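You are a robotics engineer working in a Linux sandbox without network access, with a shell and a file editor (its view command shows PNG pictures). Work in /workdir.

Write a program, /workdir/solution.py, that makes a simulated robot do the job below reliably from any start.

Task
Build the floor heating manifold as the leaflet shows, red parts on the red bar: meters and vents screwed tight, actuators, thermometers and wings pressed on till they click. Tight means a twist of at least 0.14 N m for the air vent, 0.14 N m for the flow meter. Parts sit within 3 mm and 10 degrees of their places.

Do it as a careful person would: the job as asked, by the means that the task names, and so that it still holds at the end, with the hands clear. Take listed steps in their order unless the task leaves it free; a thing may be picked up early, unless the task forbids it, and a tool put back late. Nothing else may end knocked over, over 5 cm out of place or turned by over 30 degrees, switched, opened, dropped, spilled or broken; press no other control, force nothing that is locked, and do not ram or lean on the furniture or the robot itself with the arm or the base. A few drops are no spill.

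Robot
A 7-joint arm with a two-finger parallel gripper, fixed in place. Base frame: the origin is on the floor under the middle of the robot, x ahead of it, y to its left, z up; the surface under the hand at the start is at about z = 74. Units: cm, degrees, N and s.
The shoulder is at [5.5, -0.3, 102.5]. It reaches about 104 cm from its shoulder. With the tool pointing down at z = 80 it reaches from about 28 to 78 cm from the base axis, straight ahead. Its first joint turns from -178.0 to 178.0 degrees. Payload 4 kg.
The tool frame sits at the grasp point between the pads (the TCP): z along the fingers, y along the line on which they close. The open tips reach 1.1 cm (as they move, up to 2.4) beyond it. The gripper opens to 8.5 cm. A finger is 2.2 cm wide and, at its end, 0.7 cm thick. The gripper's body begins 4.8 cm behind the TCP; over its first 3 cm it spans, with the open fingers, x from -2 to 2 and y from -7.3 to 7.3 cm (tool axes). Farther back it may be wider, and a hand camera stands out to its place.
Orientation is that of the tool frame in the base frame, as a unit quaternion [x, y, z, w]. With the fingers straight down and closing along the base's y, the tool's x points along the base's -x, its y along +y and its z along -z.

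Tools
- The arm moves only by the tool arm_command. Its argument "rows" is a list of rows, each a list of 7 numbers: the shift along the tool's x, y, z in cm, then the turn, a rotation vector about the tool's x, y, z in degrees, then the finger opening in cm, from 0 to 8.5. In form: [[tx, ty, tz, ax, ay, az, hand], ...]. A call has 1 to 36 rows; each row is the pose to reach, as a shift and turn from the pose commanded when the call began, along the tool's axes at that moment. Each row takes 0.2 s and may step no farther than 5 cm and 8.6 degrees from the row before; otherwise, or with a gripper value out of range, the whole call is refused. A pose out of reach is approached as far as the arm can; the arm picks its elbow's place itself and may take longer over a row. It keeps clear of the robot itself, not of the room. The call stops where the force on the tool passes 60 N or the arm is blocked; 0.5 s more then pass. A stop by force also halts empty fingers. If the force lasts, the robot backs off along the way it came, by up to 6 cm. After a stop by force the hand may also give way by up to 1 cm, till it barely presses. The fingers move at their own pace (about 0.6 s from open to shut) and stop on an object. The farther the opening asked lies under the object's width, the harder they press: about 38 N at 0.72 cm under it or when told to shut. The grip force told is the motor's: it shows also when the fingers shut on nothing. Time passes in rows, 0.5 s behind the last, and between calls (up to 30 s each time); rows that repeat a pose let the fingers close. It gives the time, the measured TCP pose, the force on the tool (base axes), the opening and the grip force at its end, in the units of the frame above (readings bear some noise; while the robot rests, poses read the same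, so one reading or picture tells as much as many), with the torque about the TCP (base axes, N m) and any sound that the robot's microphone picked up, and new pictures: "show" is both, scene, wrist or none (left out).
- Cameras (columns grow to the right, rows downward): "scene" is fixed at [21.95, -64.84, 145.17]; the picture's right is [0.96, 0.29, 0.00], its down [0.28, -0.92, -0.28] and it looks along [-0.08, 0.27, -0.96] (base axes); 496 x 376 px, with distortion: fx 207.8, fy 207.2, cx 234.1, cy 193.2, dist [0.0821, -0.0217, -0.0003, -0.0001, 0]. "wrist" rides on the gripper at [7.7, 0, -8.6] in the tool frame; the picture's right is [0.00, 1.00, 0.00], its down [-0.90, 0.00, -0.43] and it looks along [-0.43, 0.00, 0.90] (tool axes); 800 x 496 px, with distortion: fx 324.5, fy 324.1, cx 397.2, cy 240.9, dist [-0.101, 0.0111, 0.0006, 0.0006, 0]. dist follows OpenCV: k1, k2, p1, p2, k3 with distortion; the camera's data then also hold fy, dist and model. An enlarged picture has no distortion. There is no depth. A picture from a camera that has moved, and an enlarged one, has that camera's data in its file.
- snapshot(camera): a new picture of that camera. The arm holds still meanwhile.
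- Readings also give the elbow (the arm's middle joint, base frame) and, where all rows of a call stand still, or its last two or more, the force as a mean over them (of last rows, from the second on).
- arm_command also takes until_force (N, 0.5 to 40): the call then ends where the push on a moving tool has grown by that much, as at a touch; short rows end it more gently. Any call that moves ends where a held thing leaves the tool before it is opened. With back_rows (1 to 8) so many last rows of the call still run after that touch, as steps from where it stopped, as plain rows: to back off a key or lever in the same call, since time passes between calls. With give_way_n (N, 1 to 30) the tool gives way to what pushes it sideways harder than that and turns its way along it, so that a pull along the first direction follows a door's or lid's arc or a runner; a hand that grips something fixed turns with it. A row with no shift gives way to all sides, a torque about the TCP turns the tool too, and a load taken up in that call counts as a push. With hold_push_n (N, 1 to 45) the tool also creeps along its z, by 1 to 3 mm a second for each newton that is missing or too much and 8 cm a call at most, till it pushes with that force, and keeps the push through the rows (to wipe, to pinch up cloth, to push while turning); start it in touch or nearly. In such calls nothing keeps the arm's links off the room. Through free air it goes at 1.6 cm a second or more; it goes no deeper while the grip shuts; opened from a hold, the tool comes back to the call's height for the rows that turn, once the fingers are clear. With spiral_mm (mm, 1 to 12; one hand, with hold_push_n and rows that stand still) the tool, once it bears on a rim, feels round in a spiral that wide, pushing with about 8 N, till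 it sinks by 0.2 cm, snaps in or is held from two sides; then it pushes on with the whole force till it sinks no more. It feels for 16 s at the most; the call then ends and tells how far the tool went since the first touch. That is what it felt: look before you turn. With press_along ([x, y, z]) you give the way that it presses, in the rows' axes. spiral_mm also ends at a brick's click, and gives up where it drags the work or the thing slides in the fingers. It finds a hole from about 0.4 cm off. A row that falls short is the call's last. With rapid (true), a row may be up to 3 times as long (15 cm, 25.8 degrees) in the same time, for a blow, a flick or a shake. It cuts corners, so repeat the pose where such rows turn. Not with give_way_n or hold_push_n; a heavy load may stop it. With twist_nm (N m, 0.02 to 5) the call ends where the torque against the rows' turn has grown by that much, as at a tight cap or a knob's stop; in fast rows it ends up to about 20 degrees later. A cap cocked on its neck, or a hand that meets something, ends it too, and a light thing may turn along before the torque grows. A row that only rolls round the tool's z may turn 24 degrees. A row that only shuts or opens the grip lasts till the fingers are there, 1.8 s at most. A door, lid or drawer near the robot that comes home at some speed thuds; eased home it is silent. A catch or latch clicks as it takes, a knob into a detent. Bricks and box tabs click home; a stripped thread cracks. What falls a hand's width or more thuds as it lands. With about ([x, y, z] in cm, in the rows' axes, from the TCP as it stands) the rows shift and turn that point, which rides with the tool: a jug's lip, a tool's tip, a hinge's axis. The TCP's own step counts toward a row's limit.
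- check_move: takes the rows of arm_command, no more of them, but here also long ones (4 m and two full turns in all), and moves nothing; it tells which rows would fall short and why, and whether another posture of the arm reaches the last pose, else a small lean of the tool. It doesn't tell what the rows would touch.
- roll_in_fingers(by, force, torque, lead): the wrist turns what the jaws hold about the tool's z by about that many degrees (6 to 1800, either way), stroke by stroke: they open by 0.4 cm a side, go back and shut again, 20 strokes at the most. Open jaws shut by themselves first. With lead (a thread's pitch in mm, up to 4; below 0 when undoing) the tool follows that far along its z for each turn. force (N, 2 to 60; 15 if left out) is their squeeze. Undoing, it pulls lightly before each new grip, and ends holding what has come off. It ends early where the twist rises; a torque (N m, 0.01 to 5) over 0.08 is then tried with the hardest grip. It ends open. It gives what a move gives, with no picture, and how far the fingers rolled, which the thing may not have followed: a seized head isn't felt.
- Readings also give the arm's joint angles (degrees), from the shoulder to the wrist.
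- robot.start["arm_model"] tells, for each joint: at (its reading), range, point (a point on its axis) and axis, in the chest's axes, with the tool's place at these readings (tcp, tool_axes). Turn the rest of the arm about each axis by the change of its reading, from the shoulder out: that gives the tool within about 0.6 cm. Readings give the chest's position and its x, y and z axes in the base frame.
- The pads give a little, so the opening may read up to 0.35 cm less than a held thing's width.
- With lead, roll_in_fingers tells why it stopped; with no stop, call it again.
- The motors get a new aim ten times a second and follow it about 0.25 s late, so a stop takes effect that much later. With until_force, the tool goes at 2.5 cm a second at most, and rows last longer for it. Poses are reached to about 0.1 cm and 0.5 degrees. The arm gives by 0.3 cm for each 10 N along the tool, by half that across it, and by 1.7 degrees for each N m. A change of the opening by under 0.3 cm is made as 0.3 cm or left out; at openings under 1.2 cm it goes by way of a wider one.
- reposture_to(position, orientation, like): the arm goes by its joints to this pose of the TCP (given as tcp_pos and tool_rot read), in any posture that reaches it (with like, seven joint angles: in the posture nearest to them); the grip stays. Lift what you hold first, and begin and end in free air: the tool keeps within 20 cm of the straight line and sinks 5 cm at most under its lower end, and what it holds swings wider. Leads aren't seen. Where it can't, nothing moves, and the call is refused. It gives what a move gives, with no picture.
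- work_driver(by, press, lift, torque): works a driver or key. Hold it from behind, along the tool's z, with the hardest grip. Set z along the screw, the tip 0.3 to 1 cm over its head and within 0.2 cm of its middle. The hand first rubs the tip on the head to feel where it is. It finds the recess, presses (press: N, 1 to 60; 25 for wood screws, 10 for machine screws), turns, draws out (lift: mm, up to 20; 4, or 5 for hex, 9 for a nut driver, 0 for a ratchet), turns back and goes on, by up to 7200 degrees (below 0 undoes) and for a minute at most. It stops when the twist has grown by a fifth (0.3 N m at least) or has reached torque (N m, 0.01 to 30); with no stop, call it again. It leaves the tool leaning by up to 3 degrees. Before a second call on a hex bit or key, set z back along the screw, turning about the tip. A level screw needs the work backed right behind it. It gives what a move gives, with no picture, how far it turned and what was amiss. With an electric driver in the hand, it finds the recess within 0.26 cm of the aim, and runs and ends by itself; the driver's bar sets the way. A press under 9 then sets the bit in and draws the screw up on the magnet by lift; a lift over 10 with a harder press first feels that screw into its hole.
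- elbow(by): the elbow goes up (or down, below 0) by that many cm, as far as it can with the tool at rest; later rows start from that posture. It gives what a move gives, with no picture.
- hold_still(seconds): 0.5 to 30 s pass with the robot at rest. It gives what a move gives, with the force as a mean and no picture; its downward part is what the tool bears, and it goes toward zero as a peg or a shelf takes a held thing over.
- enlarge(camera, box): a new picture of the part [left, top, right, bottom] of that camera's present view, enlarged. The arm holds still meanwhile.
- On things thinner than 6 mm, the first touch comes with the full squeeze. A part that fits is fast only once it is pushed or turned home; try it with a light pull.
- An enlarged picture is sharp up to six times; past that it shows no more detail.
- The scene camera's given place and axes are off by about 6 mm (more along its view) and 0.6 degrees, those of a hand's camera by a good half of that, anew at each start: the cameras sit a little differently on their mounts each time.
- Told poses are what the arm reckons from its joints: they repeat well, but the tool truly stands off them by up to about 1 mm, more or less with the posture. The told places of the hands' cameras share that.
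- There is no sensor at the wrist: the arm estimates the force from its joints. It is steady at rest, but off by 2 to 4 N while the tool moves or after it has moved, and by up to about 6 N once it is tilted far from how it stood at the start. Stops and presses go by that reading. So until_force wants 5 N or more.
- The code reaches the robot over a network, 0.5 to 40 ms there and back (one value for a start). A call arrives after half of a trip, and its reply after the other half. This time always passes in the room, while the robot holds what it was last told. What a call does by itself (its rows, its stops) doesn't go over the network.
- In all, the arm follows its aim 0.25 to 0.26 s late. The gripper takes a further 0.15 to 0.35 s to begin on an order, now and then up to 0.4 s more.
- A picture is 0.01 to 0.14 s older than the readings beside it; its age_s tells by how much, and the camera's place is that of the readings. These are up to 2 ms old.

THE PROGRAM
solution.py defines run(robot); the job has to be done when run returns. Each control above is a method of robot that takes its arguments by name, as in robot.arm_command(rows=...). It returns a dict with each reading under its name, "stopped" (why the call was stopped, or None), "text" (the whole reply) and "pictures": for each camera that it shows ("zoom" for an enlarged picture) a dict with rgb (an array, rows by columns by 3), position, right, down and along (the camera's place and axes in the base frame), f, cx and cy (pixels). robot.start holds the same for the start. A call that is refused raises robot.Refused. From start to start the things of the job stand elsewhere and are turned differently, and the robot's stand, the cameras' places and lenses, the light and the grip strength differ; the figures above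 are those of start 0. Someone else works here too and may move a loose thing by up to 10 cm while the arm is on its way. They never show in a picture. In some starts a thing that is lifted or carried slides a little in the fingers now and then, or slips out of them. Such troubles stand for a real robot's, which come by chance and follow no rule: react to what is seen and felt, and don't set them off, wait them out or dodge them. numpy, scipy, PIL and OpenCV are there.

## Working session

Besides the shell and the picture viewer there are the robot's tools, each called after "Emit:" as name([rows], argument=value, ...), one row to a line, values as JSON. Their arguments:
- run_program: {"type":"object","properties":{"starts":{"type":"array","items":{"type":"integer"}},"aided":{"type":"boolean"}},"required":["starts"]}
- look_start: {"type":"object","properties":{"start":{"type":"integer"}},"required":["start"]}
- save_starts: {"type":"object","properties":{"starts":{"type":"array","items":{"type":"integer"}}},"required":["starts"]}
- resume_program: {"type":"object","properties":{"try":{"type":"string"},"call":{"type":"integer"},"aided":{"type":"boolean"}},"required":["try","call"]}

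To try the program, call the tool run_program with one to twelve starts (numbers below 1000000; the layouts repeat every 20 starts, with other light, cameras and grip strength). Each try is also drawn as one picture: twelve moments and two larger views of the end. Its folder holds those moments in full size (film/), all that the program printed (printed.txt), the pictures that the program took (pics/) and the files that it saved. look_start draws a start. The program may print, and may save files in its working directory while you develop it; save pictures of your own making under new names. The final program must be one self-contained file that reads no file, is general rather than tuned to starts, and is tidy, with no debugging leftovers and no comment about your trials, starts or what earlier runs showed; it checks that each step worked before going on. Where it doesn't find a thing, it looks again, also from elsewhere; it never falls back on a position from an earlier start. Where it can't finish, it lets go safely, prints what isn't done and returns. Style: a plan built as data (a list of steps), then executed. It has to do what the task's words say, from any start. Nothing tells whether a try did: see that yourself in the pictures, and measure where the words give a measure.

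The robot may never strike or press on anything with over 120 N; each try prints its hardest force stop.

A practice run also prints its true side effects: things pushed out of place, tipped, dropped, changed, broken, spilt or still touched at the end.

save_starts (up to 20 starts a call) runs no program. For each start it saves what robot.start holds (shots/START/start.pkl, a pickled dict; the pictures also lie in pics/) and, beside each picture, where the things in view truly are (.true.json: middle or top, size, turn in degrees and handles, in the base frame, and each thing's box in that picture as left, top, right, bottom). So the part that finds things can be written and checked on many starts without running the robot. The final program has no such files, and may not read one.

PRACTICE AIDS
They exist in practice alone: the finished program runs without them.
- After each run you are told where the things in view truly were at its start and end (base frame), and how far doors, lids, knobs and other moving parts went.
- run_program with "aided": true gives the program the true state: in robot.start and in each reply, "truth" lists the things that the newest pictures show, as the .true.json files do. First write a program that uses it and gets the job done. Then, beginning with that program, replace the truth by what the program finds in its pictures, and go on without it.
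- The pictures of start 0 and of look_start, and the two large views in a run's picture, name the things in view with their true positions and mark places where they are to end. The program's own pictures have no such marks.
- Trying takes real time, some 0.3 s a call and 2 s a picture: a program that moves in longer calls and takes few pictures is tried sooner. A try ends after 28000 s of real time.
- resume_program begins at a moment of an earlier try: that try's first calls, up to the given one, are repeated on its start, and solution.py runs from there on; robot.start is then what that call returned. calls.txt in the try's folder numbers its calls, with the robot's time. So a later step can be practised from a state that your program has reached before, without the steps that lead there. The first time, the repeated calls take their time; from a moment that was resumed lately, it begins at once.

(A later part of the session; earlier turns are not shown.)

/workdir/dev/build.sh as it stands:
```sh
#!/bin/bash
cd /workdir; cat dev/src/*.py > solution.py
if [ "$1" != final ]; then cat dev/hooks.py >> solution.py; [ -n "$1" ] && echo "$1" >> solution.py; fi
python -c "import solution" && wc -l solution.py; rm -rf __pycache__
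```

```bash
cd /workdir; dev/build.sh final; sed -n 1,540p solution.py
```

```text
2328 solution.py
"""Builds the floor heating manifold in the order of its leaflet.

The hand camera is calibrated on the manifold's bores. Parts are found by fitting solid models to
enlarged pictures. Each part is gripped in a way that also lets it be set upright on its place,
measured again in the fingers, put on by touch, then screwed or pressed home and looked at.
Units: cm, degrees, N.
"""
from collections import Counter
from contextlib import suppress
from dataclasses import dataclass, field, replace
from functools import cached_property, lru_cache
from itertools import cycle, product

import cv2
import numpy as np
from scipy.ndimage import gaussian_filter, gaussian_filter1d, maximum_filter
from scipy.optimize import least_squares
from scipy.spatial.transform import Rotation

cv2.setNumThreads(1)

EX, EY, UP = np.eye(3)


class Trouble(Exception):
    """A step did not work out; it may be tried again."""


class Refusal(Trouble):
    """The robot would not make a move."""


class Dropped(Trouble):
    """The held part has left the fingers."""


# ---------------------------------------------------------------------------------------------
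# Poses (4 x 4 matrices; all helpers also take stacks of them)
# ---------------------------------------------------------------------------------------------

def unit(v):
    v = np.asarray(v, float)
    return v / np.maximum(np.linalg.norm(v, axis=-1, keepdims=True), 1e-12)


def wrap(angle, period=360.0):
    return (angle + period / 2) % period - period / 2


def heading(v):
    v = np.asarray(v)
    return np.degrees(np.arctan2(v[..., 1], v[..., 0]))


def level(angle):
    """The horizontal unit vector with this heading."""
    return np.array([np.cos(np.radians(angle)), np.sin(np.radians(angle)), 0.0])


def angle_between(a, b):
    return np.degrees(np.arccos(np.clip((unit(a) * unit(b)).sum(-1), -1, 1)))


def shift(v):
    v = np.asarray(v, float)
    pose = np.tile(np.eye(4), v.shape[:-1] + (1, 1))
    pose[..., :3, 3] = v
    return pose


def turn(axis, angle):
    """The rotation about a unit axis through the origin."""
    a = np.radians(np.asarray(angle, float))[..., None, None]
    k = np.zeros((4, 4))
    k[:3, :3] = np.cross(np.eye(3), axis)
    return np.eye(4) + np.sin(a) * k + (1 - np.cos(a)) * (k @ k)


def make_pose(rotation, position):
    pose = shift(position)
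    pose[..., :3, :3] = rotation
    return pose


def twist(x):
    """The pose of a shift (cm) and a rotation vector (degrees)."""
    return make_pose(Rotation.from_rotvec(x[..., 3:], degrees=True).as_matrix(), x[..., :3])


def untwist(pose):
    return np.r_[pose[:3, 3], Rotation.from_matrix(pose[:3, :3]).as_rotvec(degrees=True)]


def inverse(pose):
    return np.linalg.inv(pose)


def apply(pose, points):
    return np.asarray(points, float) @ np.swapaxes(pose[..., :3, :3], -1, -2) + (
        pose[..., None, :3, 3] if pose.ndim > 2 else pose[:3, 3])


def raised(pose, height):
    return shift(height * UP) @ pose


def near(a, b, distance=0.18, angle=1.0):
    """Whether two poses, or those of two stacks, are about the same."""
    turned = np.linalg.norm((a - b)[..., :3, :3], axis=(-2, -1)) / np.sqrt(2)
    return (np.linalg.norm((a - b)[..., :3, 3], axis=-1) < distance) & (np.degrees(turned) < angle)


FLIP = turn(EY, 180)


def hand_down(facing, lean=0.0):
    """The tool pointing down, its camera on the side opposite to `facing`; it leans that way."""
    return turn(UP, facing) @ turn(EY, -lean) @ FLIP


# ---------------------------------------------------------------------------------------------
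# Solid models
# ---------------------------------------------------------------------------------------------

WOOD, RED, BLUE, BRASS, WHITE, GLASS, DARK, STEEL, UNSEEN = range(9)


def spaced(a, b, step):
    """Evenly spaced points between two ends, the ends left out."""
    count = max(1, round(np.linalg.norm(np.subtract(b, a)) / step))
    return a + np.multiply.outer((np.arange(count) + 0.5) / count, np.subtract(b, a))


class Lathe:
    """A turned piece: rows of radius, height and the colour of the face up to the next row."""

    def __init__(self, profile, at=(0, 0)):
        self.at = np.r_[at, 0.0]
        self.r, self.z = np.array([row[:2] for row in profile], float).T
        self.colours = np.array([row[2] for row in profile[:-1]])
        self.colour = self.colours.max()
        self.centre = self.at + UP * (self.z.min() + self.z.max()) / 2
        self.radius = np.hypot(self.r.max(), np.ptp(self.z) / 2)
        self.hull = np.vstack([self.circle(r, z, 0.4)[0] for r, z in zip(self.r, self.z)])

    def hit(self, origins, rays):
        """The distance along each ray to this piece (infinite for a miss) and its colour there."""
        x, y, z = (origins - self.at).T[..., None]
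        dx, dy, dz = rays.T[..., None]
        dz = np.where(np.abs(dz) < 1e-4, 1e-4, dz)
        r, dr = self.r[:-1], np.diff(self.r)
        t, dt = (self.z[:-1] - z) / dz, np.diff(self.z) / dz
        x, y, dx, dy = x + t * dx, y + t * dy, dt * dx, dt * dy
        a, b = dx * dx + dy * dy - dr * dr + 1e-12, x * dx + y * dy - r * dr
        square = b * b - a * (x * x + y * y - r * r)
        s = (np.multiply.outer([-1, 1], np.sqrt(np.abs(square))) - b) / a
        t = t + s * dt
        t = np.where((square >= 0) & (s >= 0) & (s <= 1) & (t > 0), t, np.inf).min(0)
        return t.min(1), self.colours[t.argmin(1)]

    def circle(self, r, z, step):
        a = np.linspace(0, 2 * np.pi, max(8, round(2 * np.pi * r / step)), endpoint=False)
        out = np.c_[np.cos(a), np.sin(a), 0 * a]
        return self.at + r * out + z * UP, np.cross(UP, out)

    def lines(self, eye, step):
        """Points and tangents of the lines that may show as edges from there."""
        lines = [self.circle(r, z, step) for r, z in zip(self.r, self.z) if r > 0]
        eye = eye - self.at
        for r, z, dr, dz in zip(self.r, self.z, np.diff(self.r), np.diff(self.z)):
            grazing = (r + dr * (eye[2] - z) / dz) / (np.hypot(*eye[:2]) + 1e-6) if dz else 1
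            for side in (1, -1) if abs(grazing) < 1 else ():
                out = level(heading(eye) + side * np.degrees(np.arccos(grazing)))
                low, along = self.at + r * out + z * UP, dr * out + dz * UP
                points = spaced(low, low + along, step)
                lines.append((points, np.tile(unit(along), (len(points), 1))))
        return lines

    def skin(self, step):
        rows = np.c_[self.r, self.z]
        rings = np.vstack([rows] + [spaced(a, b, step) for a, b in zip(rows, rows[1:])])
        return np.vstack([self.circle(r, z, step)[0] for r, z in rings])


class Prism:
    """A convex outline, drawn out along a vector."""

    def __init__(self, outline, along, colour):
        self.outline, self.along = np.array(outline, float), np.array(along, float)
        self.colour = colour
        self.hull = np.vstack([self.outline, self.outline + self.along])
        self.centre = self.hull.mean(0)
        self.radius = np.linalg.norm(self.hull - self.centre, axis=1).max()
        self.sides = np.roll(self.outline, -1, 0) - self.outline
        face = np.cross(self.sides[0], self.sides[1])
        normals = unit(np.vstack([np.cross(self.sides, self.along), face, face]))
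        anchors = np.vstack([self.outline, self.outline[0], self.outline[0] + self.along])
        self.normals = normals * np.sign(((anchors - self.centre) * normals).sum(1))[:, None]
        self.offsets = (anchors * self.normals).sum(1)

    def hit(self, origins, rays):
        rate = rays @ self.normals.T + 1e-12
        t = (self.offsets - origins @ self.normals.T) / rate
        enter, leave = np.where(rate < 0, t, 0).max(1), np.where(rate > 0, t, np.inf).min(1)
        return np.where(enter < leave, enter, np.inf), np.full(len(rays), self.colour)

    def lines(self, eye, step):
        starts = np.vstack([self.hull, self.outline])
        runs = np.vstack([self.sides, self.sides, np.tile(self.along, (len(self.sides), 1))])
        lines = [(spaced(start, start + run, step), unit(run)) for start, run in zip(starts, runs)]
        return [(points, np.tile(tangent, (len(points), 1))) for points, tangent in lines]

    def skin(self, step):
        rim = np.vstack([self.outline] + [spaced(a, a + side, step)
                                          for a, side in zip(self.outline, self.sides)])
        first, normal = self.outline[0], self.normals[-1]
        axes = np.array([unit(self.sides[0]), np.cross(normal, unit(self.sides[0]))])
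        flat = (self.outline - first) @ axes.T
        grid = np.meshgrid(*[spaced(a, b, step) for a, b in zip(flat.min(0), flat.max(0))])
        face = first + np.stack(grid, -1).reshape(-1, 2) @ axes
        face = face[(face @ self.normals.T - self.offsets).max(1) < 1e-6]
        depths = np.vstack([0 * self.along, spaced(0 * self.along, self.along, step), self.along])
        return np.vstack([face, face + self.along, (rim[:, None] + depths).reshape(-1, 3)])


def box(x, y, z, colour):
    return Prism([(x[i], y[j], z[0]) for i, j in ((0, 0), (1, 0), (1, 1), (0, 1))],
                 (0, 0, z[1] - z[0]), colour)


class Shape:
    """A rigid thing made of pieces; `grain` is the spacing of the points that stand for it."""

    def __init__(self, pieces, grain=0.2):
        self.pieces, self.grain = pieces, grain
        self.hulls = [piece.hull for piece in pieces]
        self.hull = np.vstack(self.hulls)
        self.centre = (self.hull.min(0) + self.hull.max(0)) / 2
        self.radius = np.linalg.norm(self.hull - self.centre, axis=1).max() + 0.05
        self.sprites = {}

    @cached_property
    def skin(self):
        return np.vstack([piece.skin(0.14) for piece in self.pieces]).astype(np.float32)

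    def sprite(self, toward, step):
        """The points and colours that show from this direction, on a grid across it.

        The third value is a quadratic form: the squared area of a point, from nearby directions.
        """
        key = (*np.round(unit(toward) * 10).astype(int), step)
        if key not in self.sprites:
            toward = unit(key[:3])
            right = unit(np.cross(toward, [0.31, 0.52, 0.8]))
            ticks = spaced(-self.radius, self.radius, step)
            grid = np.stack(np.meshgrid(ticks, ticks), -1).reshape(-1, 2)
            origins = self.centre + 2 * self.radius * toward + grid @ [right, np.cross(toward, right)]
            depth, colour, _ = cast([Body(self, np.eye(4))], origins, np.tile(-toward, (len(grid), 1)))
            met = np.isfinite(depth) & (colour != WOOD)
            points = origins[met] - depth[met, None] * toward
            form = np.linalg.inv(np.cov(points.T) + 0.01 * np.eye(3))
            self.sprites[key] = (points.astype(np.float32), colour[met].astype(np.int8),
                                 step ** 4 * form / (toward @ form @ toward))
        return self.sprites[key]


@dataclass(eq=False)
class Body:
    shape: Shape
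    pose: np.ndarray

    @property
    def centre(self):
        return apply(self.pose, self.shape.centre)

    @property
    def tilt(self):
        return angle_between(self.pose[:3, 2], UP)


def rays_near(thing, origins, rays):
    """The indices of the rays that pass through a thing's bounding sphere."""
    offset = thing.centre - origins
    return np.flatnonzero((offset ** 2).sum(1) - (offset * rays).sum(1) ** 2 < thing.radius ** 2)


def cast(bodies, origins, rays):
    """What each ray meets first: the distance, the colour and the index of the body."""
    origins = np.broadcast_to(origins, rays.shape)
    depth, colour, owner = np.full(len(rays), np.inf), np.full(len(rays), WOOD), np.full(len(rays), -1)
    for index, body in enumerate(bodies):
        rotation = body.pose[:3, :3]
        starts, runs = (origins - body.pose[:3, 3]) @ rotation, rays @ rotation
        close = rays_near(body.shape, starts, runs)
        for piece in body.shape.pieces if len(close) else ():
            some = close[rays_near(piece, starts[close], runs[close])]
            if len(some):
                t, shade = piece.hit(starts[some], runs[some])
                first = t < depth[some]
                some = some[first]
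                depth[some], colour[some], owner[some] = t[first], shade[first], index
    return depth, colour, owner


# ---------------------------------------------------------------------------------------------
# The things of the job and the hand. A part's origin is the middle of its underside, z its axis.
# ---------------------------------------------------------------------------------------------

def thermometer_shape(colour):
    return Shape([Lathe([(0, 0, STEEL), (0.75, 0, STEEL), (0.75, 1.23, colour), (2, 1.23, colour),
                         (2, 2.67, colour), (1.89, 2.76, colour), (1.72, 2.76, WHITE), (0, 2.76)])])


def wing_shape(colour):
    plate = [(0.8, 0.32), (2.49, 0.9), (2.7, 1.77), (2.5, 2.3), (1.61, 2.3), (0.8, 1.63)]
    hub = Lathe([(0.42, 1.2, colour), (0.42, 0, colour), (0.92, 0, colour), (0.92, 1.58, colour),
                 (0.35, 1.58, STEEL), (0.35, 1.68, STEEL), (0, 1.68)])
    return Shape([hub] + [Prism([(side * x, -0.285, z) for x, z in plate], 0.57 * EY, colour)
                          for side in (1, -1)], 0.15)


def manifold_shape():
    def square(half):
        corners = [(half, half - 0.33), (half - 0.33, half), (0.33 - half, half), (-half, half - 0.33)]
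        return corners + [(-a, -b) for a, b in corners]

    def hexagon(radius):
        return [radius * level(angle)[:2] for angle in range(0, 360, 60)]

    pieces = [box((-19, 14), (-8.5, 8.5), (0, BOARD_TOP), WOOD)]
    for y, colour in ((-BAR, RED), (BAR, BLUE)):
        lengths = [(-12.75, 12.42, square(1.6), STEEL), (-8.25, -7.15, square(1.63), colour),
                   (-18.9, -12.75, hexagon(1.65), BRASS), (12.42, 13.55, hexagon(1.4), BRASS)]
        pieces += [Prism([(start, y + a, 5.19 + b) for a, b in section], (end - start) * EX, shade)
                   for start, end, section, shade in lengths]
        pieces += [box((x - 0.9, x + 0.9), (y - 1.9, y + 1.9), (BOARD_TOP, 3.7), UNSEEN) for x in (-8, 8)]
        pieces += [Lathe([(1.33, 6.8, BRASS), (1.33, 7.68, BRASS), (0.95, PORT_TOP, BRASS),
                          (0.85, 7.66, DARK), (0.85, 6.9, DARK), (0, 6.9)], (x, y))
                   for x in (FIRST_PORT, *MIDDLE_PORTS, END_PORT)]
        pieces.append(Lathe([(1, 6.5, BRASS), (1, 7.15, BRASS), (0.39, 7.15, STEEL),
                             (0.39, 8.05, STEEL), (0.28, 8.2, STEEL), (0, 8.2)], (STEM, y)))
    return Shape(pieces, 0.3)


def tray_shape(holders):
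    x, y = TRAY_HALF
    rims = [box(*spans, (0, TRAY_RIM), WOOD) for side in (1, -1)
            for spans in (((side * (x - RIM_WIDTH), side * x), (-y, y)),
                          ((-x, x), (side * (y - RIM_WIDTH), side * y)))]
    rings = [Lathe([(1.5, TRAY_FLOOR, WOOD), (1.5, 1.4, WOOD), (0.87, 1.4, WOOD), (0.87, TRAY_FLOOR)], at)
             for at in holders]
    return Shape([box((-x, x), (-y, y), (0, TRAY_FLOOR), WOOD)] + rims + rings)


TRAY_HALF, TRAY_FLOOR, TRAY_RIM, RIM_WIDTH = np.array([12.35, 13.35]), 0.6, 1.5, 0.5
HOLDERS = {RED: [(7.5, -8), (7.5, 0), (7.5, 8), (-7.5, -8), (-7.5, 0)],
           BLUE: [(0, -8), (0, 0), (0, 8), (-7.5, 0), (-7.5, 8)]}
TRAY = {colour: tray_shape(holders) for colour, holders in HOLDERS.items()}
LEAFLET = Shape([Prism([(-7, -21.2, 0), (7, -21.2, 0), (7, -21.2, 26.6)], 42.4 * EY, WHITE)], 1.0)
BAR, STEM, FIRST_PORT, MIDDLE_PORTS, END_PORT = 5.0, -16.0, -10.5, (-5.0, 0.0, 5.0), 10.5
BOARD_TOP, PORT_TOP = 1.4, 7.76
MANIFOLD = manifold_shape()
METER = Shape([Lathe([(0, 0, BRASS), (0.745, 0, BRASS), (0.745, 0.88, BRASS), (1.22, 0.88, BRASS),
                      (1.22, 2.24, BRASS), (0.79, 2.24, GLASS), (0.79, 5.86, GLASS),
                      (0.6, 6.1, GLASS), (0, 6.1)])])
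RING = Shape([Lathe([(0.845, 0, RED), (1.475, 0, RED), (1.475, 1.2, RED), (0.845, 1.2, RED),
                     (0.845, 0)])], 0.15)
INSERT = Shape([Lathe([(0, 0, BRASS), (0.72, 0, BRASS), (0.72, 0.85, BRASS), (1.135, 0.85, BRASS),
                       (1.135, 2.12, BRASS), (1.035, 2.22, BRASS), (0.24, 2.22, STEEL),
                       (0.24, 2.9, STEEL), (0, 2.9)])], 0.15)
VENT = Shape([Lathe([(0, 0, BRASS), (0.755, 0, BRASS), (0.755, 0.88, BRASS), (1.2, 0.88, BRASS),
                     (1.575, 1.24, BRASS), (1.6, 4.39, BRASS), (1.285, 4.84, BRASS),
                     (0.485, 4.84, DARK), (0.485, 5.63, DARK), (0, 5.63)])])
ACTUATOR = Shape([Lathe([(0, 1.6, GLASS), (1.5, 1.6, GLASS), (1.5, 0, WHITE), (2, 0, WHITE),
                         (2, 0.6, BLUE), (2, 1.07, WHITE), (2, 4.8, WHITE), (1.75, 5.18, WHITE),
                         (1.06, 5.18, BLUE), (1.06, 5.6, BLUE), (0, 5.6)])])
THERMOMETER = {colour: thermometer_shape(colour) for colour in (RED, BLUE)}
WING = {colour: wing_shape(colour) for colour in (RED, BLUE)}


def tip_reach(gap):
    """How far the fingertips stand beyond the TCP at this opening."""
    return np.sqrt(5.75 ** 2 - (gap / 2 - 0.55) ** 2) - 3.3


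def finger_pieces(gap):
    """The pads with their brackets, and the links behind them."""
    face, tip = gap / 2, tip_reach(gap)

    def slab(outline, half):
        return [Prism([(-half, side * y, z) for y, z in outline], 2 * half * EX, UNSEEN)
                for side in (1, -1)]

    def strip(inner, outer, front, back):
        return [(face + inner, tip - front), (face + outer, tip - front),
                (face + outer, tip - back), (face + inner, tip - back)]

    pads = slab(strip(0, 0.75, 0, 3.9), 1.1) + slab(strip(0.75, 1.3, 0.65, 3.9), 0.8)
    links = slab([(face + 0.1, tip - 3.9), (face + 1.45, tip - 3.9), (face + 2.9, tip - 4.55),
                  (face + 3.15, tip - 5.1), (7.0, -7.3), (7.0, -9.0), (1.0, -9.0)], 1.4)
    links += slab([(face + 0.1, tip - 4.0), (face + 1.35, tip - 4.0), (2.2, -8.5), (0.7, -8.5)], 1.95)
    return pads, links


HAND_BODY = [box((-1.95, 1.95), (-1.9, 1.9), (-9.7, -4.8), UNSEEN),
             Lathe([(0, -9.6, UNSEEN), (3.8, -9.6, UNSEEN), (3.8, -17, UNSEEN), (6.8, -21, UNSEEN),
                    (6.8, -33)]),
             box((3.5, 9.8), (-2.2, 2.2), (-12.5, -8.0), UNSEEN),
             box((-5.5, -3.2), (-1.8, 1.8), (-12.8, -8.3), UNSEEN),
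             box((3.5, 8.7), (-4.8, 4.8), (-18.4, -13), UNSEEN)]


@lru_cache(maxsize=32)
def finger_shape(gap):
    pads, links = finger_pieces(gap)
    return Shape(pads + links, 0.4)


# ---------------------------------------------------------------------------------------------
# The parts and the plan
# ---------------------------------------------------------------------------------------------

@dataclass(frozen=True)
class Grip:
    """A stretch of a part's axis at which the pads can take it, and the part's width there.

    With an azimuth, the pads must close in that direction (0 is along the part's y).
    """
    width: float
    low: float
    high: float
    azimuth: float = None


@dataclass(eq=False)
class Kind:
    """`rests` holds the tilts at which it stays on a flat floor; `tip` where the tips end in a
    grip from above; `colour` is what it is searched by."""
    name: str
    shape: Shape
    colour: int
    rests: tuple
    tip: float
    grip: Grip
    side_grip: Grip = None

    @property
    def length(self):
        return self.shape.hull[:, 2].max()

    @property
    def lying(self):
        """The tilt at which it rests on its side."""
        return min(self.rests, key=lambda tilt: abs(tilt - 90))

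    @property
    def round(self):
        return self.grip.azimuth is None


@dataclass(eq=False)
class Part(Body):
    kind: Kind = None


NAMES = {RED: "red", BLUE: "blue"}
FLOW_METER = Kind("flow meter", METER, BRASS, (0, 97), 1.15, Grip(2.44, 0.88, 2.24))
LOCKING_RING = Kind("locking ring", RING, RED, (0, 90), 0.3, Grip(2.95, 0, 1.2))
VALVE_INSERT = Kind("valve insert", INSERT, BRASS, (0, 90), 1.2, Grip(2.27, 0.85, 2.2))
AIR_VENT = Kind("air vent", VENT, BRASS, (0, 90), 2.6, Grip(3.2, 1.24, 4.39))
VALVE_ACTUATOR = Kind("actuator", ACTUATOR, BLUE, (0, 90, 180), 2.6, Grip(4.0, 0, 4.8))
THERMOMETERS = {colour: Kind(f"{name} thermometer", THERMOMETER[colour], colour, (0, 45, 90, 180), 1.4,
                             Grip(4.0, 1.23, 2.7)) for colour, name in NAMES.items()}
WINGS = {colour: Kind(f"{name} wing", WING[colour], colour, (0, 101, 130), 0.35,
                      Grip(1.84, 0, 1.58, 0), Grip(5.4, 1.6, 1.95, 90)) for colour, name in NAMES.items()}


@dataclass(eq=False)
class Step:
    """A part, the tray that it comes in, its place on the manifold and how it is fixed there.

    Heights of its underside: `entry` where it meets its seat, `home` where it ends. `slack` is
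    how far it must slide in to count as entered. `tips` tells with what opening, and at what
    height on the part, the fingertips can press on it; `turns` the ways in which it may point.
    """
    kind: Kind
    tray: int
    place: tuple
    fixing: str
    entry: float
    home: float
    slack: float
    tips: tuple = None
    turns: tuple = None
    part: Part = field(default=None, init=False)
    hand: np.ndarray = field(default=None, init=False)
    fast: bool = field(default=False, init=False)
    moves: int = field(default=0, init=False)

    @property
    def sweep(self):
        """How far the hand rolls either way while it fixes the part."""
        return 50 if self.fixing == "screw" else 0

    def seat(self, manifold):
        return manifold.pose @ shift([*self.place, self.home])

    def __str__(self):
        return f"{self.kind.name} at {self.place[0]:g} cm on the {'red' if self.place[1] < 0 else 'blue'} bar"


def leaflet_steps():
    bars = ((RED, -BAR), (BLUE, BAR))
    return [
        *(Step(FLOW_METER, RED, (x, -BAR), "screw", PORT_TOP, 6.95, 0.12) for x in MIDDLE_PORTS),
        *(Step(LOCKING_RING, RED, (x, -BAR), "lay", 13.05, 9.19, 1.0, (1.9, 1.2)) for x in MIDDLE_PORTS),
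        *(Step(VALVE_INSERT, BLUE, (x, BAR), "push", PORT_TOP, 6.9, 0.12, (0.9, 2.22)) for x in MIDDLE_PORTS),
        *(Step(AIR_VENT, tray, (END_PORT, y), "screw", PORT_TOP, 6.92, 0.12) for tray, y in bars),
        *(Step(VALVE_ACTUATOR, BLUE, (x, BAR), "click", 9.8, 6.85, 2.3, (0, 5.6)) for x in MIDDLE_PORTS),
        *(Step(THERMOMETERS[tray], tray, (FIRST_PORT, y), "click", PORT_TOP, 6.92, 0.05, (0, 2.76), (0,))
          for tray, y in bars),
        *(Step(WINGS[tray], tray, (STEM, y), "click", 8.2, 7.2, 0.1, (0, 1.88), (0, 180))
          for tray, y in bars),
    ]


# ---------------------------------------------------------------------------------------------
# Pictures: colour evidence, outline fitting and searching
# ---------------------------------------------------------------------------------------------

def ramp(x, zero, one):
    return np.clip((x - zero) / (one - zero), 0, 1)


def tones(rgb):
    """Logarithmic redness, yellowness and brightness of each pixel."""
    r, g, b = np.moveaxis(np.log(cv2.GaussianBlur(rgb.astype(np.float32), (0, 0), 0.7) + 8), -1, 0)
    return r - g, g - b, np.maximum(r, g)
```

```bash
cd /workdir; sed -n 540,1030p solution.py
```

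```text
def table_tint(views):
    """The commonest wood-like redness and yellowness: the table's, in the present light."""
    us, vs = np.arange(0.0, 0.34, 0.01), np.arange(0.14, 0.46, 0.01)
    counts = sum(np.histogram2d(*[tone.ravel() for tone in tones(view.rgb)[:2]], [us, vs])[0]
                 for view in views)
    i, j = np.unravel_index(gaussian_filter(counts, 1.5).argmax(), counts.shape)
    return us[i] + 0.005, vs[j] + 0.005


def camera_pose(picture):
    axes = np.array([picture["right"], picture["down"], picture["along"]]).T
    return make_pose(Rotation.from_matrix(axes).as_matrix(), picture["position"])


class View:
    """An enlarged picture with its camera; `eye` holds the corrections that all views share."""

    def __init__(self, picture, eye, fingers):
        self.rgb, self.told, self.eye, self.fingers = picture["rgb"], camera_pose(picture), eye, fingers
        self.focal, self.middle = picture["f"], np.array([picture["cx"], picture["cy"]])
        self.size = np.array(self.rgb.shape[1::-1])

    @property
    def pose(self):
        return self.told @ self.eye.mount

    @property
    def origin(self):
        return self.pose[:3, 3]

    def pixels(self, seen):
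        """Pixel places of points given in the camera's frame."""
        return self.middle + self.focal * seen[..., :2] / np.maximum(seen[..., 2:], 1e-3)

    def project(self, points):
        return self.pixels(apply(inverse(self.pose), points))

    def rays(self, pixels):
        flat = (pixels - self.middle) / self.focal
        return unit(np.c_[flat, np.ones(len(flat))] @ self.pose[:3, :3].T)

    def within(self, pixels, border=2):
        return ((pixels >= border) & (pixels <= self.size - 1 - border)).all(-1)

    def shows(self, point, border):
        """Whether a point lies well inside the picture, and not behind the fingers."""
        hidden = cast([self.fingers], self.origin, unit(point - self.origin)[None])[2][0] == 0
        return self.within(self.project(point), border) and not hidden

    def read(self, image, pixels):
        pixels = np.clip(pixels, -9, 9999).astype(np.float32)
        return cv2.remap(image, pixels[..., 0], pixels[..., 1], cv2.INTER_LINEAR,
                         borderMode=cv2.BORDER_REPLICATE)

    def balanced(self):
        u, v, light = tones(self.rgb)
        return u - self.eye.tint[0], v - self.eye.tint[1], light - np.percentile(light[::4, ::4], 65)

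    @cached_property
    def votes(self):
        """For each colour and pixel: from -100 (surely not) to 100 (surely that colour)."""
        u, v, light = self.balanced()
        red = np.minimum(ramp(u - v, 0.3, 0.6), ramp(v, 0.1, 0.0))
        blue = ramp(-u - v, 0.6, 0.95)
        brass = np.minimum(ramp(v - 1.2 * u, 0.06, 0.22), ramp(v, 0.02, 0.16))
        dark = np.minimum(ramp(light, -0.5, -0.9), 1 - np.maximum(np.maximum(red, blue), brass))
        grey = np.minimum(ramp(v, -0.06, -0.16), 1 - blue)
        white = np.minimum(np.minimum(ramp(v, -0.08, -0.2), 1 - np.maximum(red, blue)), 1 - dark)
        wood = 1 - np.max([red, blue, brass, dark, grey], 0)
        glare = np.minimum(ramp(light, -0.15, 0.05), np.maximum(white, ramp(v - u, 0.06, 0.16)))
        burnt = ramp(cv2.blur(self.rgb[..., :2].min(-1), (3, 3)).astype(np.float32), 232, 244)
        brass = np.max([brass, 0.56 * glare, 0.51 * burnt], 0)
        shares = [wood, red, blue, brass, white, np.maximum(grey, 0.6 * dark), np.maximum(dark, 0.4 * grey),
                  0.42 + 0.14 * grey]
        votes = np.zeros((UNSEEN + 1, *u.shape), np.int8)
        votes[:UNSEEN, 1:-1, 1:-1] = 200 * np.array(shares)[:, 1:-1, 1:-1] - 100
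        votes[:, self.covered([self.fingers], 0.15)] = 0
        return votes

    def covered(self, bodies, margin=0.0):
        """The pixels that these bodies cover, their wooden pieces left out."""
        mask = np.zeros(self.rgb.shape[:2], np.uint8)
        for body in bodies:
            into_view = inverse(self.pose) @ body.pose
            for piece, points in zip(body.shape.pieces, body.shape.hulls):
                seen = apply(into_view, points)
                seen = seen[seen[:, 2] > 2]
                if len(seen) > 2 and piece.colour != WOOD:
                    rim = cv2.convexHull(np.clip(self.pixels(seen), -9000, 9000).round().astype(np.int32))
                    cv2.fillConvexPoly(mask, rim, 1)
                    width = 2 * margin * self.focal / np.median(seen[:, 2])
                    cv2.polylines(mask, [rim], True, 1, int(np.clip(width, 1, 99)))
        return mask > 0


@dataclass
class Eye:
    """What is learnt about the hand camera: its true seat on the hand and the light's tint."""
    mount: np.ndarray
    tint: tuple = (0.16, 0.28)


class Outline:
    """The visible colour borders of some bodies in a view, and the picture's edges near them."""
    SAMPLES = 49

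    def __init__(self, view, bodies, others, reach, step=None):
        self.view = view
        scene = [*bodies, *others, view.fingers]
        points, tangents = [], []
        for body in bodies:
            eye = apply(inverse(body.pose), view.origin)
            for piece in body.shape.pieces:
                for line, along in piece.lines(eye, step or body.shape.grain):
                    points.append(apply(body.pose, line))
                    tangents.append(along @ body.pose[:3, :3].T)
        points, tangents = np.vstack(points), np.vstack(tangents)
        pixels = view.project(points)
        shown = view.within(pixels, 5)
        points, tangents, pixels = points[shown], tangents[shown], pixels[shown]
        depth = np.linalg.norm(points - view.origin, axis=1)
        run = view.project(points + 0.01 * tangents) - pixels
        normals = unit(run) @ [[0, 1], [-1, 0]]
        scale = view.focal / depth
        aside = 0.05 * scale[:, None] * normals
        far, colour, _ = cast(scene, view.origin,
                              view.rays(np.vstack([pixels, pixels - aside, pixels + aside])))
        far, (_, before, after) = far[:len(points)], colour.reshape(3, -1)
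        keep = ((far > depth - 0.08) & (before != after) & (np.maximum(before, after) < UNSEEN)
                & (np.linalg.norm(run, axis=1) > 0.003 * scale))
        self.points, self.pixels, self.normals = points[keep], pixels[keep], normals[keep]
        self.scale, self.colours = scale[keep], (before[keep], after[keep])
        span = max(reach * np.median(self.scale), 4.0) if keep.any() else 4.0
        self.offsets = np.linspace(-span, span, self.SAMPLES)
        self.strength = self.edge_strength() if keep.any() else np.zeros((0, self.SAMPLES))

    def edge_strength(self):
        """Along each normal: how sharply the colour changes, the more if in the expected way."""
        view, pitch = self.view, self.offsets[1] - self.offsets[0]
        line = self.pixels[:, None] + self.offsets[:, None] * self.normals[:, None]
        along = 1.2 * self.normals[:, None, ::-1] * [1, -1]
        image = view.rgb.astype(np.float32)
        colour = sum(view.read(image, line + k * along) for k in (-1, 0, 1)) / 3
        blur = max(0.8 / pitch, 0.7)
        change = np.linalg.norm(gaussian_filter1d(colour, blur, 1, order=1, mode="nearest"), axis=2)
        change *= max(1.3 / pitch, 1.0) / (np.median(colour, (1, 2))[:, None] + 40)

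        def votes(colours, side):
            at = line + side * max(2.0, pitch) * self.normals[:, None]
            x, y = np.moveaxis(np.clip(at.round(), 0, view.size - 1).astype(int), -1, 0)
            return view.votes[colours[:, None], y, x] / 200

        before, after = self.colours
        expected = np.maximum(votes(before, -1) - votes(before, 1), votes(after, 1) - votes(after, -1))
        return change * (0.3 + 0.7 * gaussian_filter1d(np.clip(expected, 0, 1), 2 * blur, 1))

    def misses(self, motion, mount):
        """How far, in pixels along the normals, the moved borders lie from where they were."""
        seen = apply(inverse(self.view.pose @ mount) @ motion, self.points)
        return ((self.view.pixels(seen) - self.pixels) * self.normals).sum(1)

    def edges(self, expected, width):
        """The best edge near each expected offset, and its weight."""
        rows = np.arange(len(expected))
        peaks = np.zeros_like(self.strength)
        middle = self.strength[:, 1:-1]
        peaks[:, 1:-1] = middle * ((middle >= self.strength[:, :-2]) & (middle > self.strength[:, 2:]))
        peaks = peaks / (peaks + 0.12) * np.exp(-0.5 * ((self.offsets - expected[:, None]) / width) ** 2)
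        best = np.clip(peaks.argmax(1), 1, self.SAMPLES - 2)
        a, b, c = (self.strength[rows, best + k] for k in (-1, 0, 1))
        between = np.clip(0.5 * (a - c) / (a - 2 * b + c - 1e-9), -0.5, 0.5)
        weight = ramp(b, 0.008, 0.05) * (peaks[rows, best] > 0)
        return self.offsets[best] + between * (self.offsets[1] - self.offsets[0]), weight


def match(outlines, move, spread, prior=None):
    """The parameters for which `move` (a motion and a camera shift) lays outlines on their edges.

    Returns them with the share of the outline that has found an edge.
    """
    spread = np.asarray(spread, float)
    prior = np.zeros(len(spread)) if prior is None else prior
    outlines = [outline for outline in outlines if len(outline.points)]
    if not outlines:
        return prior, 0.0

    def misses(x):
        return np.concatenate([outline.misses(*move(x)) for outline in outlines])

    x = np.zeros(len(spread))
    slope = np.array([misses(1e-3 * row) for row in np.eye(len(x))]).T / 1e-3
    scale = np.concatenate([outline.scale for outline in outlines])
    span = np.concatenate([np.full(len(outline.points), outline.offsets[-1]) for outline in outlines])
    ends = np.cumsum([len(outline.points) for outline in outlines])[:-1]
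    noise = np.hypot(0.5, 0.012 * scale)
    for share in (0.7, 0.5, 0.35, 0.25, 0.18, 0.12, 0.12):
        now, width = misses(x), np.maximum(share * span, 2 * noise)
        found = [outline.edges(part, wide[:, None])
                 for outline, part, wide in zip(outlines, np.split(now, ends), np.split(width, ends))]
        wanted, sure = (np.concatenate(column) for column in zip(*found))
        step = np.zeros(len(x))
        for _ in range(3):
            left = wanted - now - slope @ step
            weight = 0.2 * sure / noise ** 2 / (1 + (left / (0.5 * width)) ** 2) ** 2
            step = np.linalg.solve(slope.T @ (slope * weight[:, None]) + np.diag(spread ** -2),
                                   slope.T @ (weight * (wanted - now)) + (prior - x) / spread ** 2)
        x += step
    return x, float(np.mean((sure > 0.3) & (np.abs(left) < 2.5 * noise)))


FREE = np.array([1.0, 1.0, 1.0, 15.0, 15.0, 15.0])
LEVEL = np.array([1.0, 1.0, 0.01, 0.01, 0.01, 5.0])


def fit(views, bodies, others=(), spread=FREE, reaches=(0.4, 0.15), axes=np.eye(3), step=None):
    """Moves the bodies, as one, onto their edges; returns the share of outline that matched.

    `spread` tells how far they may be off: shifts along, and turns about, the given axes.
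    """
    frame = make_pose(axes, bodies[0].centre)
    total, share = np.zeros(6), 0.0

    def move(x):
        return frame @ twist(total + x) @ inverse(frame @ twist(total)), np.eye(4)

    for reach in reaches:
        outlines = [Outline(view, bodies, others, reach, step) for view in views]
        x, share = match(outlines, move, spread, -total)
        motion = move(x)[0]
        total = total + x
        for body in bodies:
            body.pose = motion @ body.pose
    return share


def support(views, votes, shape, poses, step):
    """For like poses of a shape: the votes for its colours, and the most that there could be."""
    poses = poses.reshape(-1, 4, 4)
    got, most = np.zeros((2, len(poses)))
    for view, ballot in zip(views, votes):
        into_view = (inverse(view.pose) @ poses).astype(np.float32)
        centres = into_view[:, :3, :3] @ shape.centre + into_view[:, :3, 3]
        toward = -unit((centres[:, None] @ into_view[:, :3, :3])[:, 0])
        points, colours, form = shape.sprite(toward.mean(0), step)
        x, y, z = np.moveaxis(into_view[:, :3, :3] @ points.T + into_view[:, :3, 3:], 1, 0)
        z = np.float32(view.focal) / np.maximum(z, 1)
        x = np.clip(x * z + np.float32(view.middle[0] + 0.5), 0, view.size[0] - 1).astype(np.int32)
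        y = np.clip(y * z + np.float32(view.middle[1] + 0.5), 0, view.size[1] - 1).astype(np.int32)
        cast_votes = ballot[colours, y, x]
        area = np.sqrt((toward @ form * toward).sum(1)) * (view.focal / np.maximum(centres[:, 2], 1)) ** 2
        got += area * cast_votes.sum(1) / 100
        most += area * np.count_nonzero(cast_votes, axis=1)
    return got, most


def settle(views, votes, body, spread, step, table=None, rounds=8):
    """Moves a body to where its colours get the most votes; returns them and their share."""
    draws = np.random.default_rng(0).normal(size=(rounds, 80, 6))
    draws[:, 0] = 0
    scatter = np.diag(np.square(spread) + 1e-9)
    for draw in draws:
        frame, x = shift(body.centre), draw @ np.linalg.cholesky(scatter).T
        poses = frame @ twist(x) @ inverse(frame) @ body.pose
        score, most = support(views, votes, body.shape, poses, step)
        if table is not None:
            foot = (poses[:, 2, :3] @ body.shape.hull.T).min(1) + poses[:, 2, 3] - table
            score = score - 0.3 * most * np.maximum(np.maximum(-foot, foot - 1.5), 0)
        best = x[np.argsort(-score)[:10]]
        body.pose = frame @ twist(best.mean(0)) @ inverse(frame) @ body.pose
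        scatter = 0.35 * scatter + 0.65 * best.T @ best / len(best)
    score, most = support(views, votes, body.shape, body.pose, step)
    return score[0], score[0] / max(most[0], 1)


def votes_without(views, bodies, margin=0.2):
    """The views' votes, with none cast where these bodies show."""
    return [np.where(view.covered(bodies, margin), np.int8(0), view.votes) for view in views]


def calibrate(views, manifold, table, doubt):
    """Finds the camera's true seat, and the manifold's pose, from several views of it."""
    eye, start = views[0].eye, manifold.pose
    marks = np.array([(x, y, 7.7) for x in (FIRST_PORT, 0, END_PORT) for y in (-BAR, BAR)])
    seen = []
    for view in views:
        alone = Body(MANIFOLD, start)
        settle([view], [view.votes], alone, [0.7, 0.7, 0.7, 0.5, 0.5, 2], 0.4)
        fit([view], [alone], spread=[1, 1, 1, 1, 1, 2], step=0.4)
        seen.append(view.project(apply(alone.pose, marks)))
    spread = np.array([2, 2, doubt, 5, 0.5, 0.5, 0.8, 0.6, 0.6, 0.6])

    def move(x):
        frame = shift(manifold.centre)
        return frame @ twist(np.r_[x[:3], 0, 0, x[3]]) @ inverse(frame), twist(x[4:])

    def prior():
        return np.r_[0, 0, table - manifold.pose[2, 3], 0, -untwist(eye.mount)]

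    def adopt(x):
        motion, seat = move(x)
        manifold.pose, eye.mount = motion @ manifold.pose, eye.mount @ seat

    def misses(x):
        motion, seat = move(x)
        return np.concatenate([(x - prior()) / spread] + [
            (view.pixels(apply(inverse(view.pose @ seat) @ motion @ start, marks)) - pixels).ravel()
            for view, pixels in zip(views, seen)])

    adopt(least_squares(misses, np.zeros(10), loss="soft_l1").x)
    for reach in (0.25, 0.12):
        x, share = match([Outline(view, [manifold], [], reach) for view in views], move, spread, prior())
        adopt(x)
    return share


def disc(radius):
    return cv2.getStructuringElement(cv2.MORPH_ELLIPSE, (2 * radius + 1, 2 * radius + 1))


def ground_grid(centre, half, step, height):
    ticks = np.arange(-half, half + step / 2, step)
    x, y = np.meshgrid(centre[0] + ticks, centre[1] + ticks, indexing="ij")
    return np.stack([x, y, np.full_like(x, height)], -1)


def ground_map(views, images, grid):
    """The mean of what the views' images show at the grid's points; zeros count as unseen."""
    total, count = np.zeros((2, *grid.shape[:2]))
    for view, image in zip(views, images):
        pixels = view.project(grid)
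        value = view.read(image.astype(np.float32), pixels) * view.within(pixels)
        total, count = total + value, count + (value != 0)
    return total / np.maximum(count, 1), count


def coloured_places(views, votes, colour, grid, least=-40):
    """The grid's points at which the views show this colour."""
    mean, count = ground_map(views, [ballot[colour] for ballot in votes], grid)
    return grid[(mean > least) & (count > 0)]


def scan(views, votes, shape, attitudes, places, step, keep, apart):
    """The best-supported poses among all attitudes at all places, unlike each other."""
    if not len(places):
        return []
    scores = np.zeros((len(attitudes), len(places)))
    tiles = np.unique((places - places.min(0)) // 35, axis=0, return_inverse=True)[1].ravel()
    for tile in (tiles == index for index in range(tiles.max() + 1)):
        for row, attitude in zip(scores, attitudes):
            got, most = support(views, votes, shape, shift(places[tile]) @ attitude, step)
            row[tile] = got + 0.25 * most
    centres = places + np.array([apply(attitude, shape.centre) for attitude in attitudes])[:, None]
    bodies = []
    while len(bodies) < keep and scores.max() > 0:
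        a, p = np.unravel_index(scores.argmax(), scores.shape)
        bodies.append(Body(shape, shift(places[p]) @ attitudes[a]))
        alike = np.array([np.abs(other - attitudes[a])[:3, :3].max() < 0.75 for other in attitudes])
        scores[alike[:, None] & (np.linalg.norm(centres - centres[a, p], axis=-1) < apart)] = 0
    return bodies


def rate_upright(views, votes, body, others, step):
    """Fits a guess at a thing that stands on the table; returns its merit and matched share."""
    settle(views, votes, body, [1.2 * step, 1.2 * step, 0, 0, 0, 4], step / 2)
    share = fit(views, [body], others, LEVEL, (step, step / 2), step=step)
    got, most = support(views, votes, body.shape, body.pose, step / 2)
    return share * (got[0] + 0.25 * most[0]), share, body


def best_rated(ratings, least):
    _, share, body = max(ratings, key=lambda rating: rating[0], default=(0, 0, None))
    return body if share > least else None


def find_manifold(views, table):
    """Finds the bare manifold in one of the views, going out from its blue band."""
    band, ratings = np.array([-7.7, BAR, 6.8]), []
    attitudes = [turn(UP, yaw) @ shift(-band) for yaw in range(0, 360, 6)]
    for view in views:
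        grid = ground_grid(view.origin, 45, 0.7, table + band[2])
        places = coloured_places([view], [view.votes], BLUE, grid, 0)
        ratings += [rate_upright([view], [view.votes], guess, [], 0.6)
                    for guess in scan([view], [view.votes], MANIFOLD, attitudes, places, 0.8, 2, 3)]
    return best_rated(ratings, 0.45)


def find_leaflet(views, manifold):
    """Finds the leaflet's stand, somewhere beyond the manifold."""
    votes = votes_without(views, [manifold])
    for ballot in votes:
        paper = cv2.morphologyEx(ballot[WHITE].astype(np.int16), cv2.MORPH_CLOSE, np.ones((21, 21)))
        ballot[WHITE] = np.where(ballot[WHITE] != 0, paper, 0)
    places = ground_grid(manifold.centre, 48, 3, manifold.pose[2, 3]).reshape(-1, 3)
    places = places[np.hypot(*places[:, :2].T) > np.hypot(*manifold.centre[:2]) + 8]
    attitudes = [turn(UP, heading(manifold.centre) + yaw) for yaw in range(-70, 71, 10)]
    return best_rated([rate_upright(views, votes, guess, [manifold], 2)
                       for guess in scan(views, votes, LEAFLET, attitudes, places, 3, 8, 8)], 0.4)


def find_rag(views, others, table):
    """Points on the table that an orange cloth covers in every view."""
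    images = []
    for view in views:
        u, v, _ = view.balanced()
        orange = (u > 0.3) & (v > 0.05) & (v < u + 0.1)
        images.append(np.where(view.covered([*others, view.fingers]), 0, np.where(orange, 1, -1)))
    grid = ground_grid((25, 0), 100, 1, table + 3)
    cloth = cv2.morphologyEx((ground_map(views, images, grid)[0] > 0.3).astype(np.uint8),
                             cv2.MORPH_OPEN, np.ones((3, 3)))
    return grid[cv2.dilate(cloth, np.ones((3, 3))) > 0]


def edge_map(views, others, grid):
    """The edges on a level plane, as complex numbers with twice the angle of their normals."""
    total, count = np.zeros(grid.shape[:2], np.complex64), np.zeros(grid.shape[:2], np.uint8)
    for view in views:
        pixels = np.array([view.project(row) for row in grid], np.float32)
        hidden = view.read(view.covered([*others, view.fingers], 0.6).astype(np.uint8), pixels)
        seen = view.within(pixels, 4) & (hidden == 0)
        image = np.log(view.read(cv2.GaussianBlur(view.rgb, (0, 0), 0.6), pixels).astype(np.float32) + 30)
        edge = sum(((cv2.Sobel(band, -1, 0, 1) + 1j * cv2.Sobel(band, -1, 1, 0)) / 8) ** 2
                   for band in cv2.split(image)) / 3
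        size = np.sqrt(np.abs(edge)) + 1e-6
        total += seen * edge / size / (size + 0.03)
        count += seen
    return total / np.maximum(count, 1)


def tray_lines(colour):
    """Points (as complex numbers) and normals of a tray's rim and of its holders' tops."""
    rim, holders = [], []
    for inset in (0, RIM_WIDTH):
        x, y = TRAY_HALF - inset
        corners = np.array([x + 1j * y, 1j * y - x, -x - 1j * y, x - 1j * y])
        rim += [(a + t * (b - a), 1j * (b - a) / abs(b - a))
                for a, b in zip(corners, np.roll(corners, 1)) for t in np.linspace(0.03, 0.97, 25)]
    for x, y in HOLDERS[colour]:
        holders += [(x + 1j * y + radius * out, out) for radius in (0.87, 1.5)
                    for out in np.exp(2j * np.pi * np.arange(16) / 16)]
    return np.array(rim).T, np.array(holders).T


def find_tray(views, colour, others, centre, half, table):
    """Finds a tray by its rim and its holders; returns it with the strength of the match."""
    step = 0.2
    grid = ground_grid(centre, half + 20, step, table + TRAY_RIM)
    edges, corner = edge_map(views, others, grid), complex(*grid[0, 0, :2])
    blurred = gaussian_filter(edges, 2).astype(np.complex64)
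    rim, holders = tray_lines(colour)

    def strength(image, lines, tries):
        spin = np.exp(1j * np.radians(tries[:, 2:]))
        at = (tries[:, :1] + 1j * tries[:, 1:2] + spin * lines[0] - corner) / step
        i, j = (np.clip(np.rint(part), 0, len(image) - 1).astype(int) for part in (at.real, at.imag))
        return (image[i, j] / (spin * lines[1]) ** 2).real.mean(1)

    guesses, coarse = [], blurred[::3, ::3]
    free = np.all([np.linalg.norm((grid[::3, ::3] - thing.centre)[..., :2], axis=-1) > 17
                   for thing in others], 0)
    for yaw in range(0, 180, 3):
        spin, kernel = np.exp(1j * np.radians(yaw)), np.zeros((65, 65), np.complex64)
        at = spin * rim[0] / (3 * step) + 32.5 * (1 + 1j)
        np.add.at(kernel, (at.real.astype(int), at.imag.astype(int)), (spin * rim[1]) ** 2)
        score = free * sum(cv2.filter2D(part(coarse).copy(), -1, part(kernel).copy(),
                                        borderType=cv2.BORDER_CONSTANT) for part in (np.real, np.imag))
        peaks = np.argwhere((score == cv2.dilate(score, np.ones((15, 15)))) & (score > 0.6 * score.max()))
        guesses += [(score[i, j], *grid[3 * i, 3 * j, :2], yaw) for i, j in peaks]
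    rated, draws = [], np.random.default_rng(0).normal(size=(8, 60, 3))
    for _, x, y, yaw in sorted(guesses, reverse=True)[:10]:
        for guess in ([x, y, yaw + quarter] for quarter in (0, 180)):
            for draw, spread in zip(draws, np.geomspace(0.4, 0.05, len(draws))):
                tries = guess + draw * spread * [1, 1, 4]
                score = strength(edges, rim, tries) + strength(edges, holders, tries)
                guess = tries[np.argsort(-score)[:6]].mean(0)
            rated.append((strength(edges, rim, guess[None])[0] * strength(edges, holders, guess[None])[0],
                          *guess))
    score, x, y, yaw = max(rated, default=(0, 0, 0, 0))
    return Body(TRAY[colour], shift([x, y, table]) @ turn(UP, yaw)), np.sqrt(max(score, 0))


def rest_ups(kind, top=EY):
    """For each way of resting, the part's upward direction; a round part is rolled `top` up."""
    def azimuths(tilt):
        if kind.round or tilt == 0:
            return [heading(top)]
        return (80, 100, -80, -100) if tilt == kind.lying else (90, -90)

    return [np.sin(np.radians(tilt)) * level(azimuth) + np.cos(np.radians(tilt)) * UP
            for tilt in kind.rests for azimuth in azimuths(tilt)]
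```

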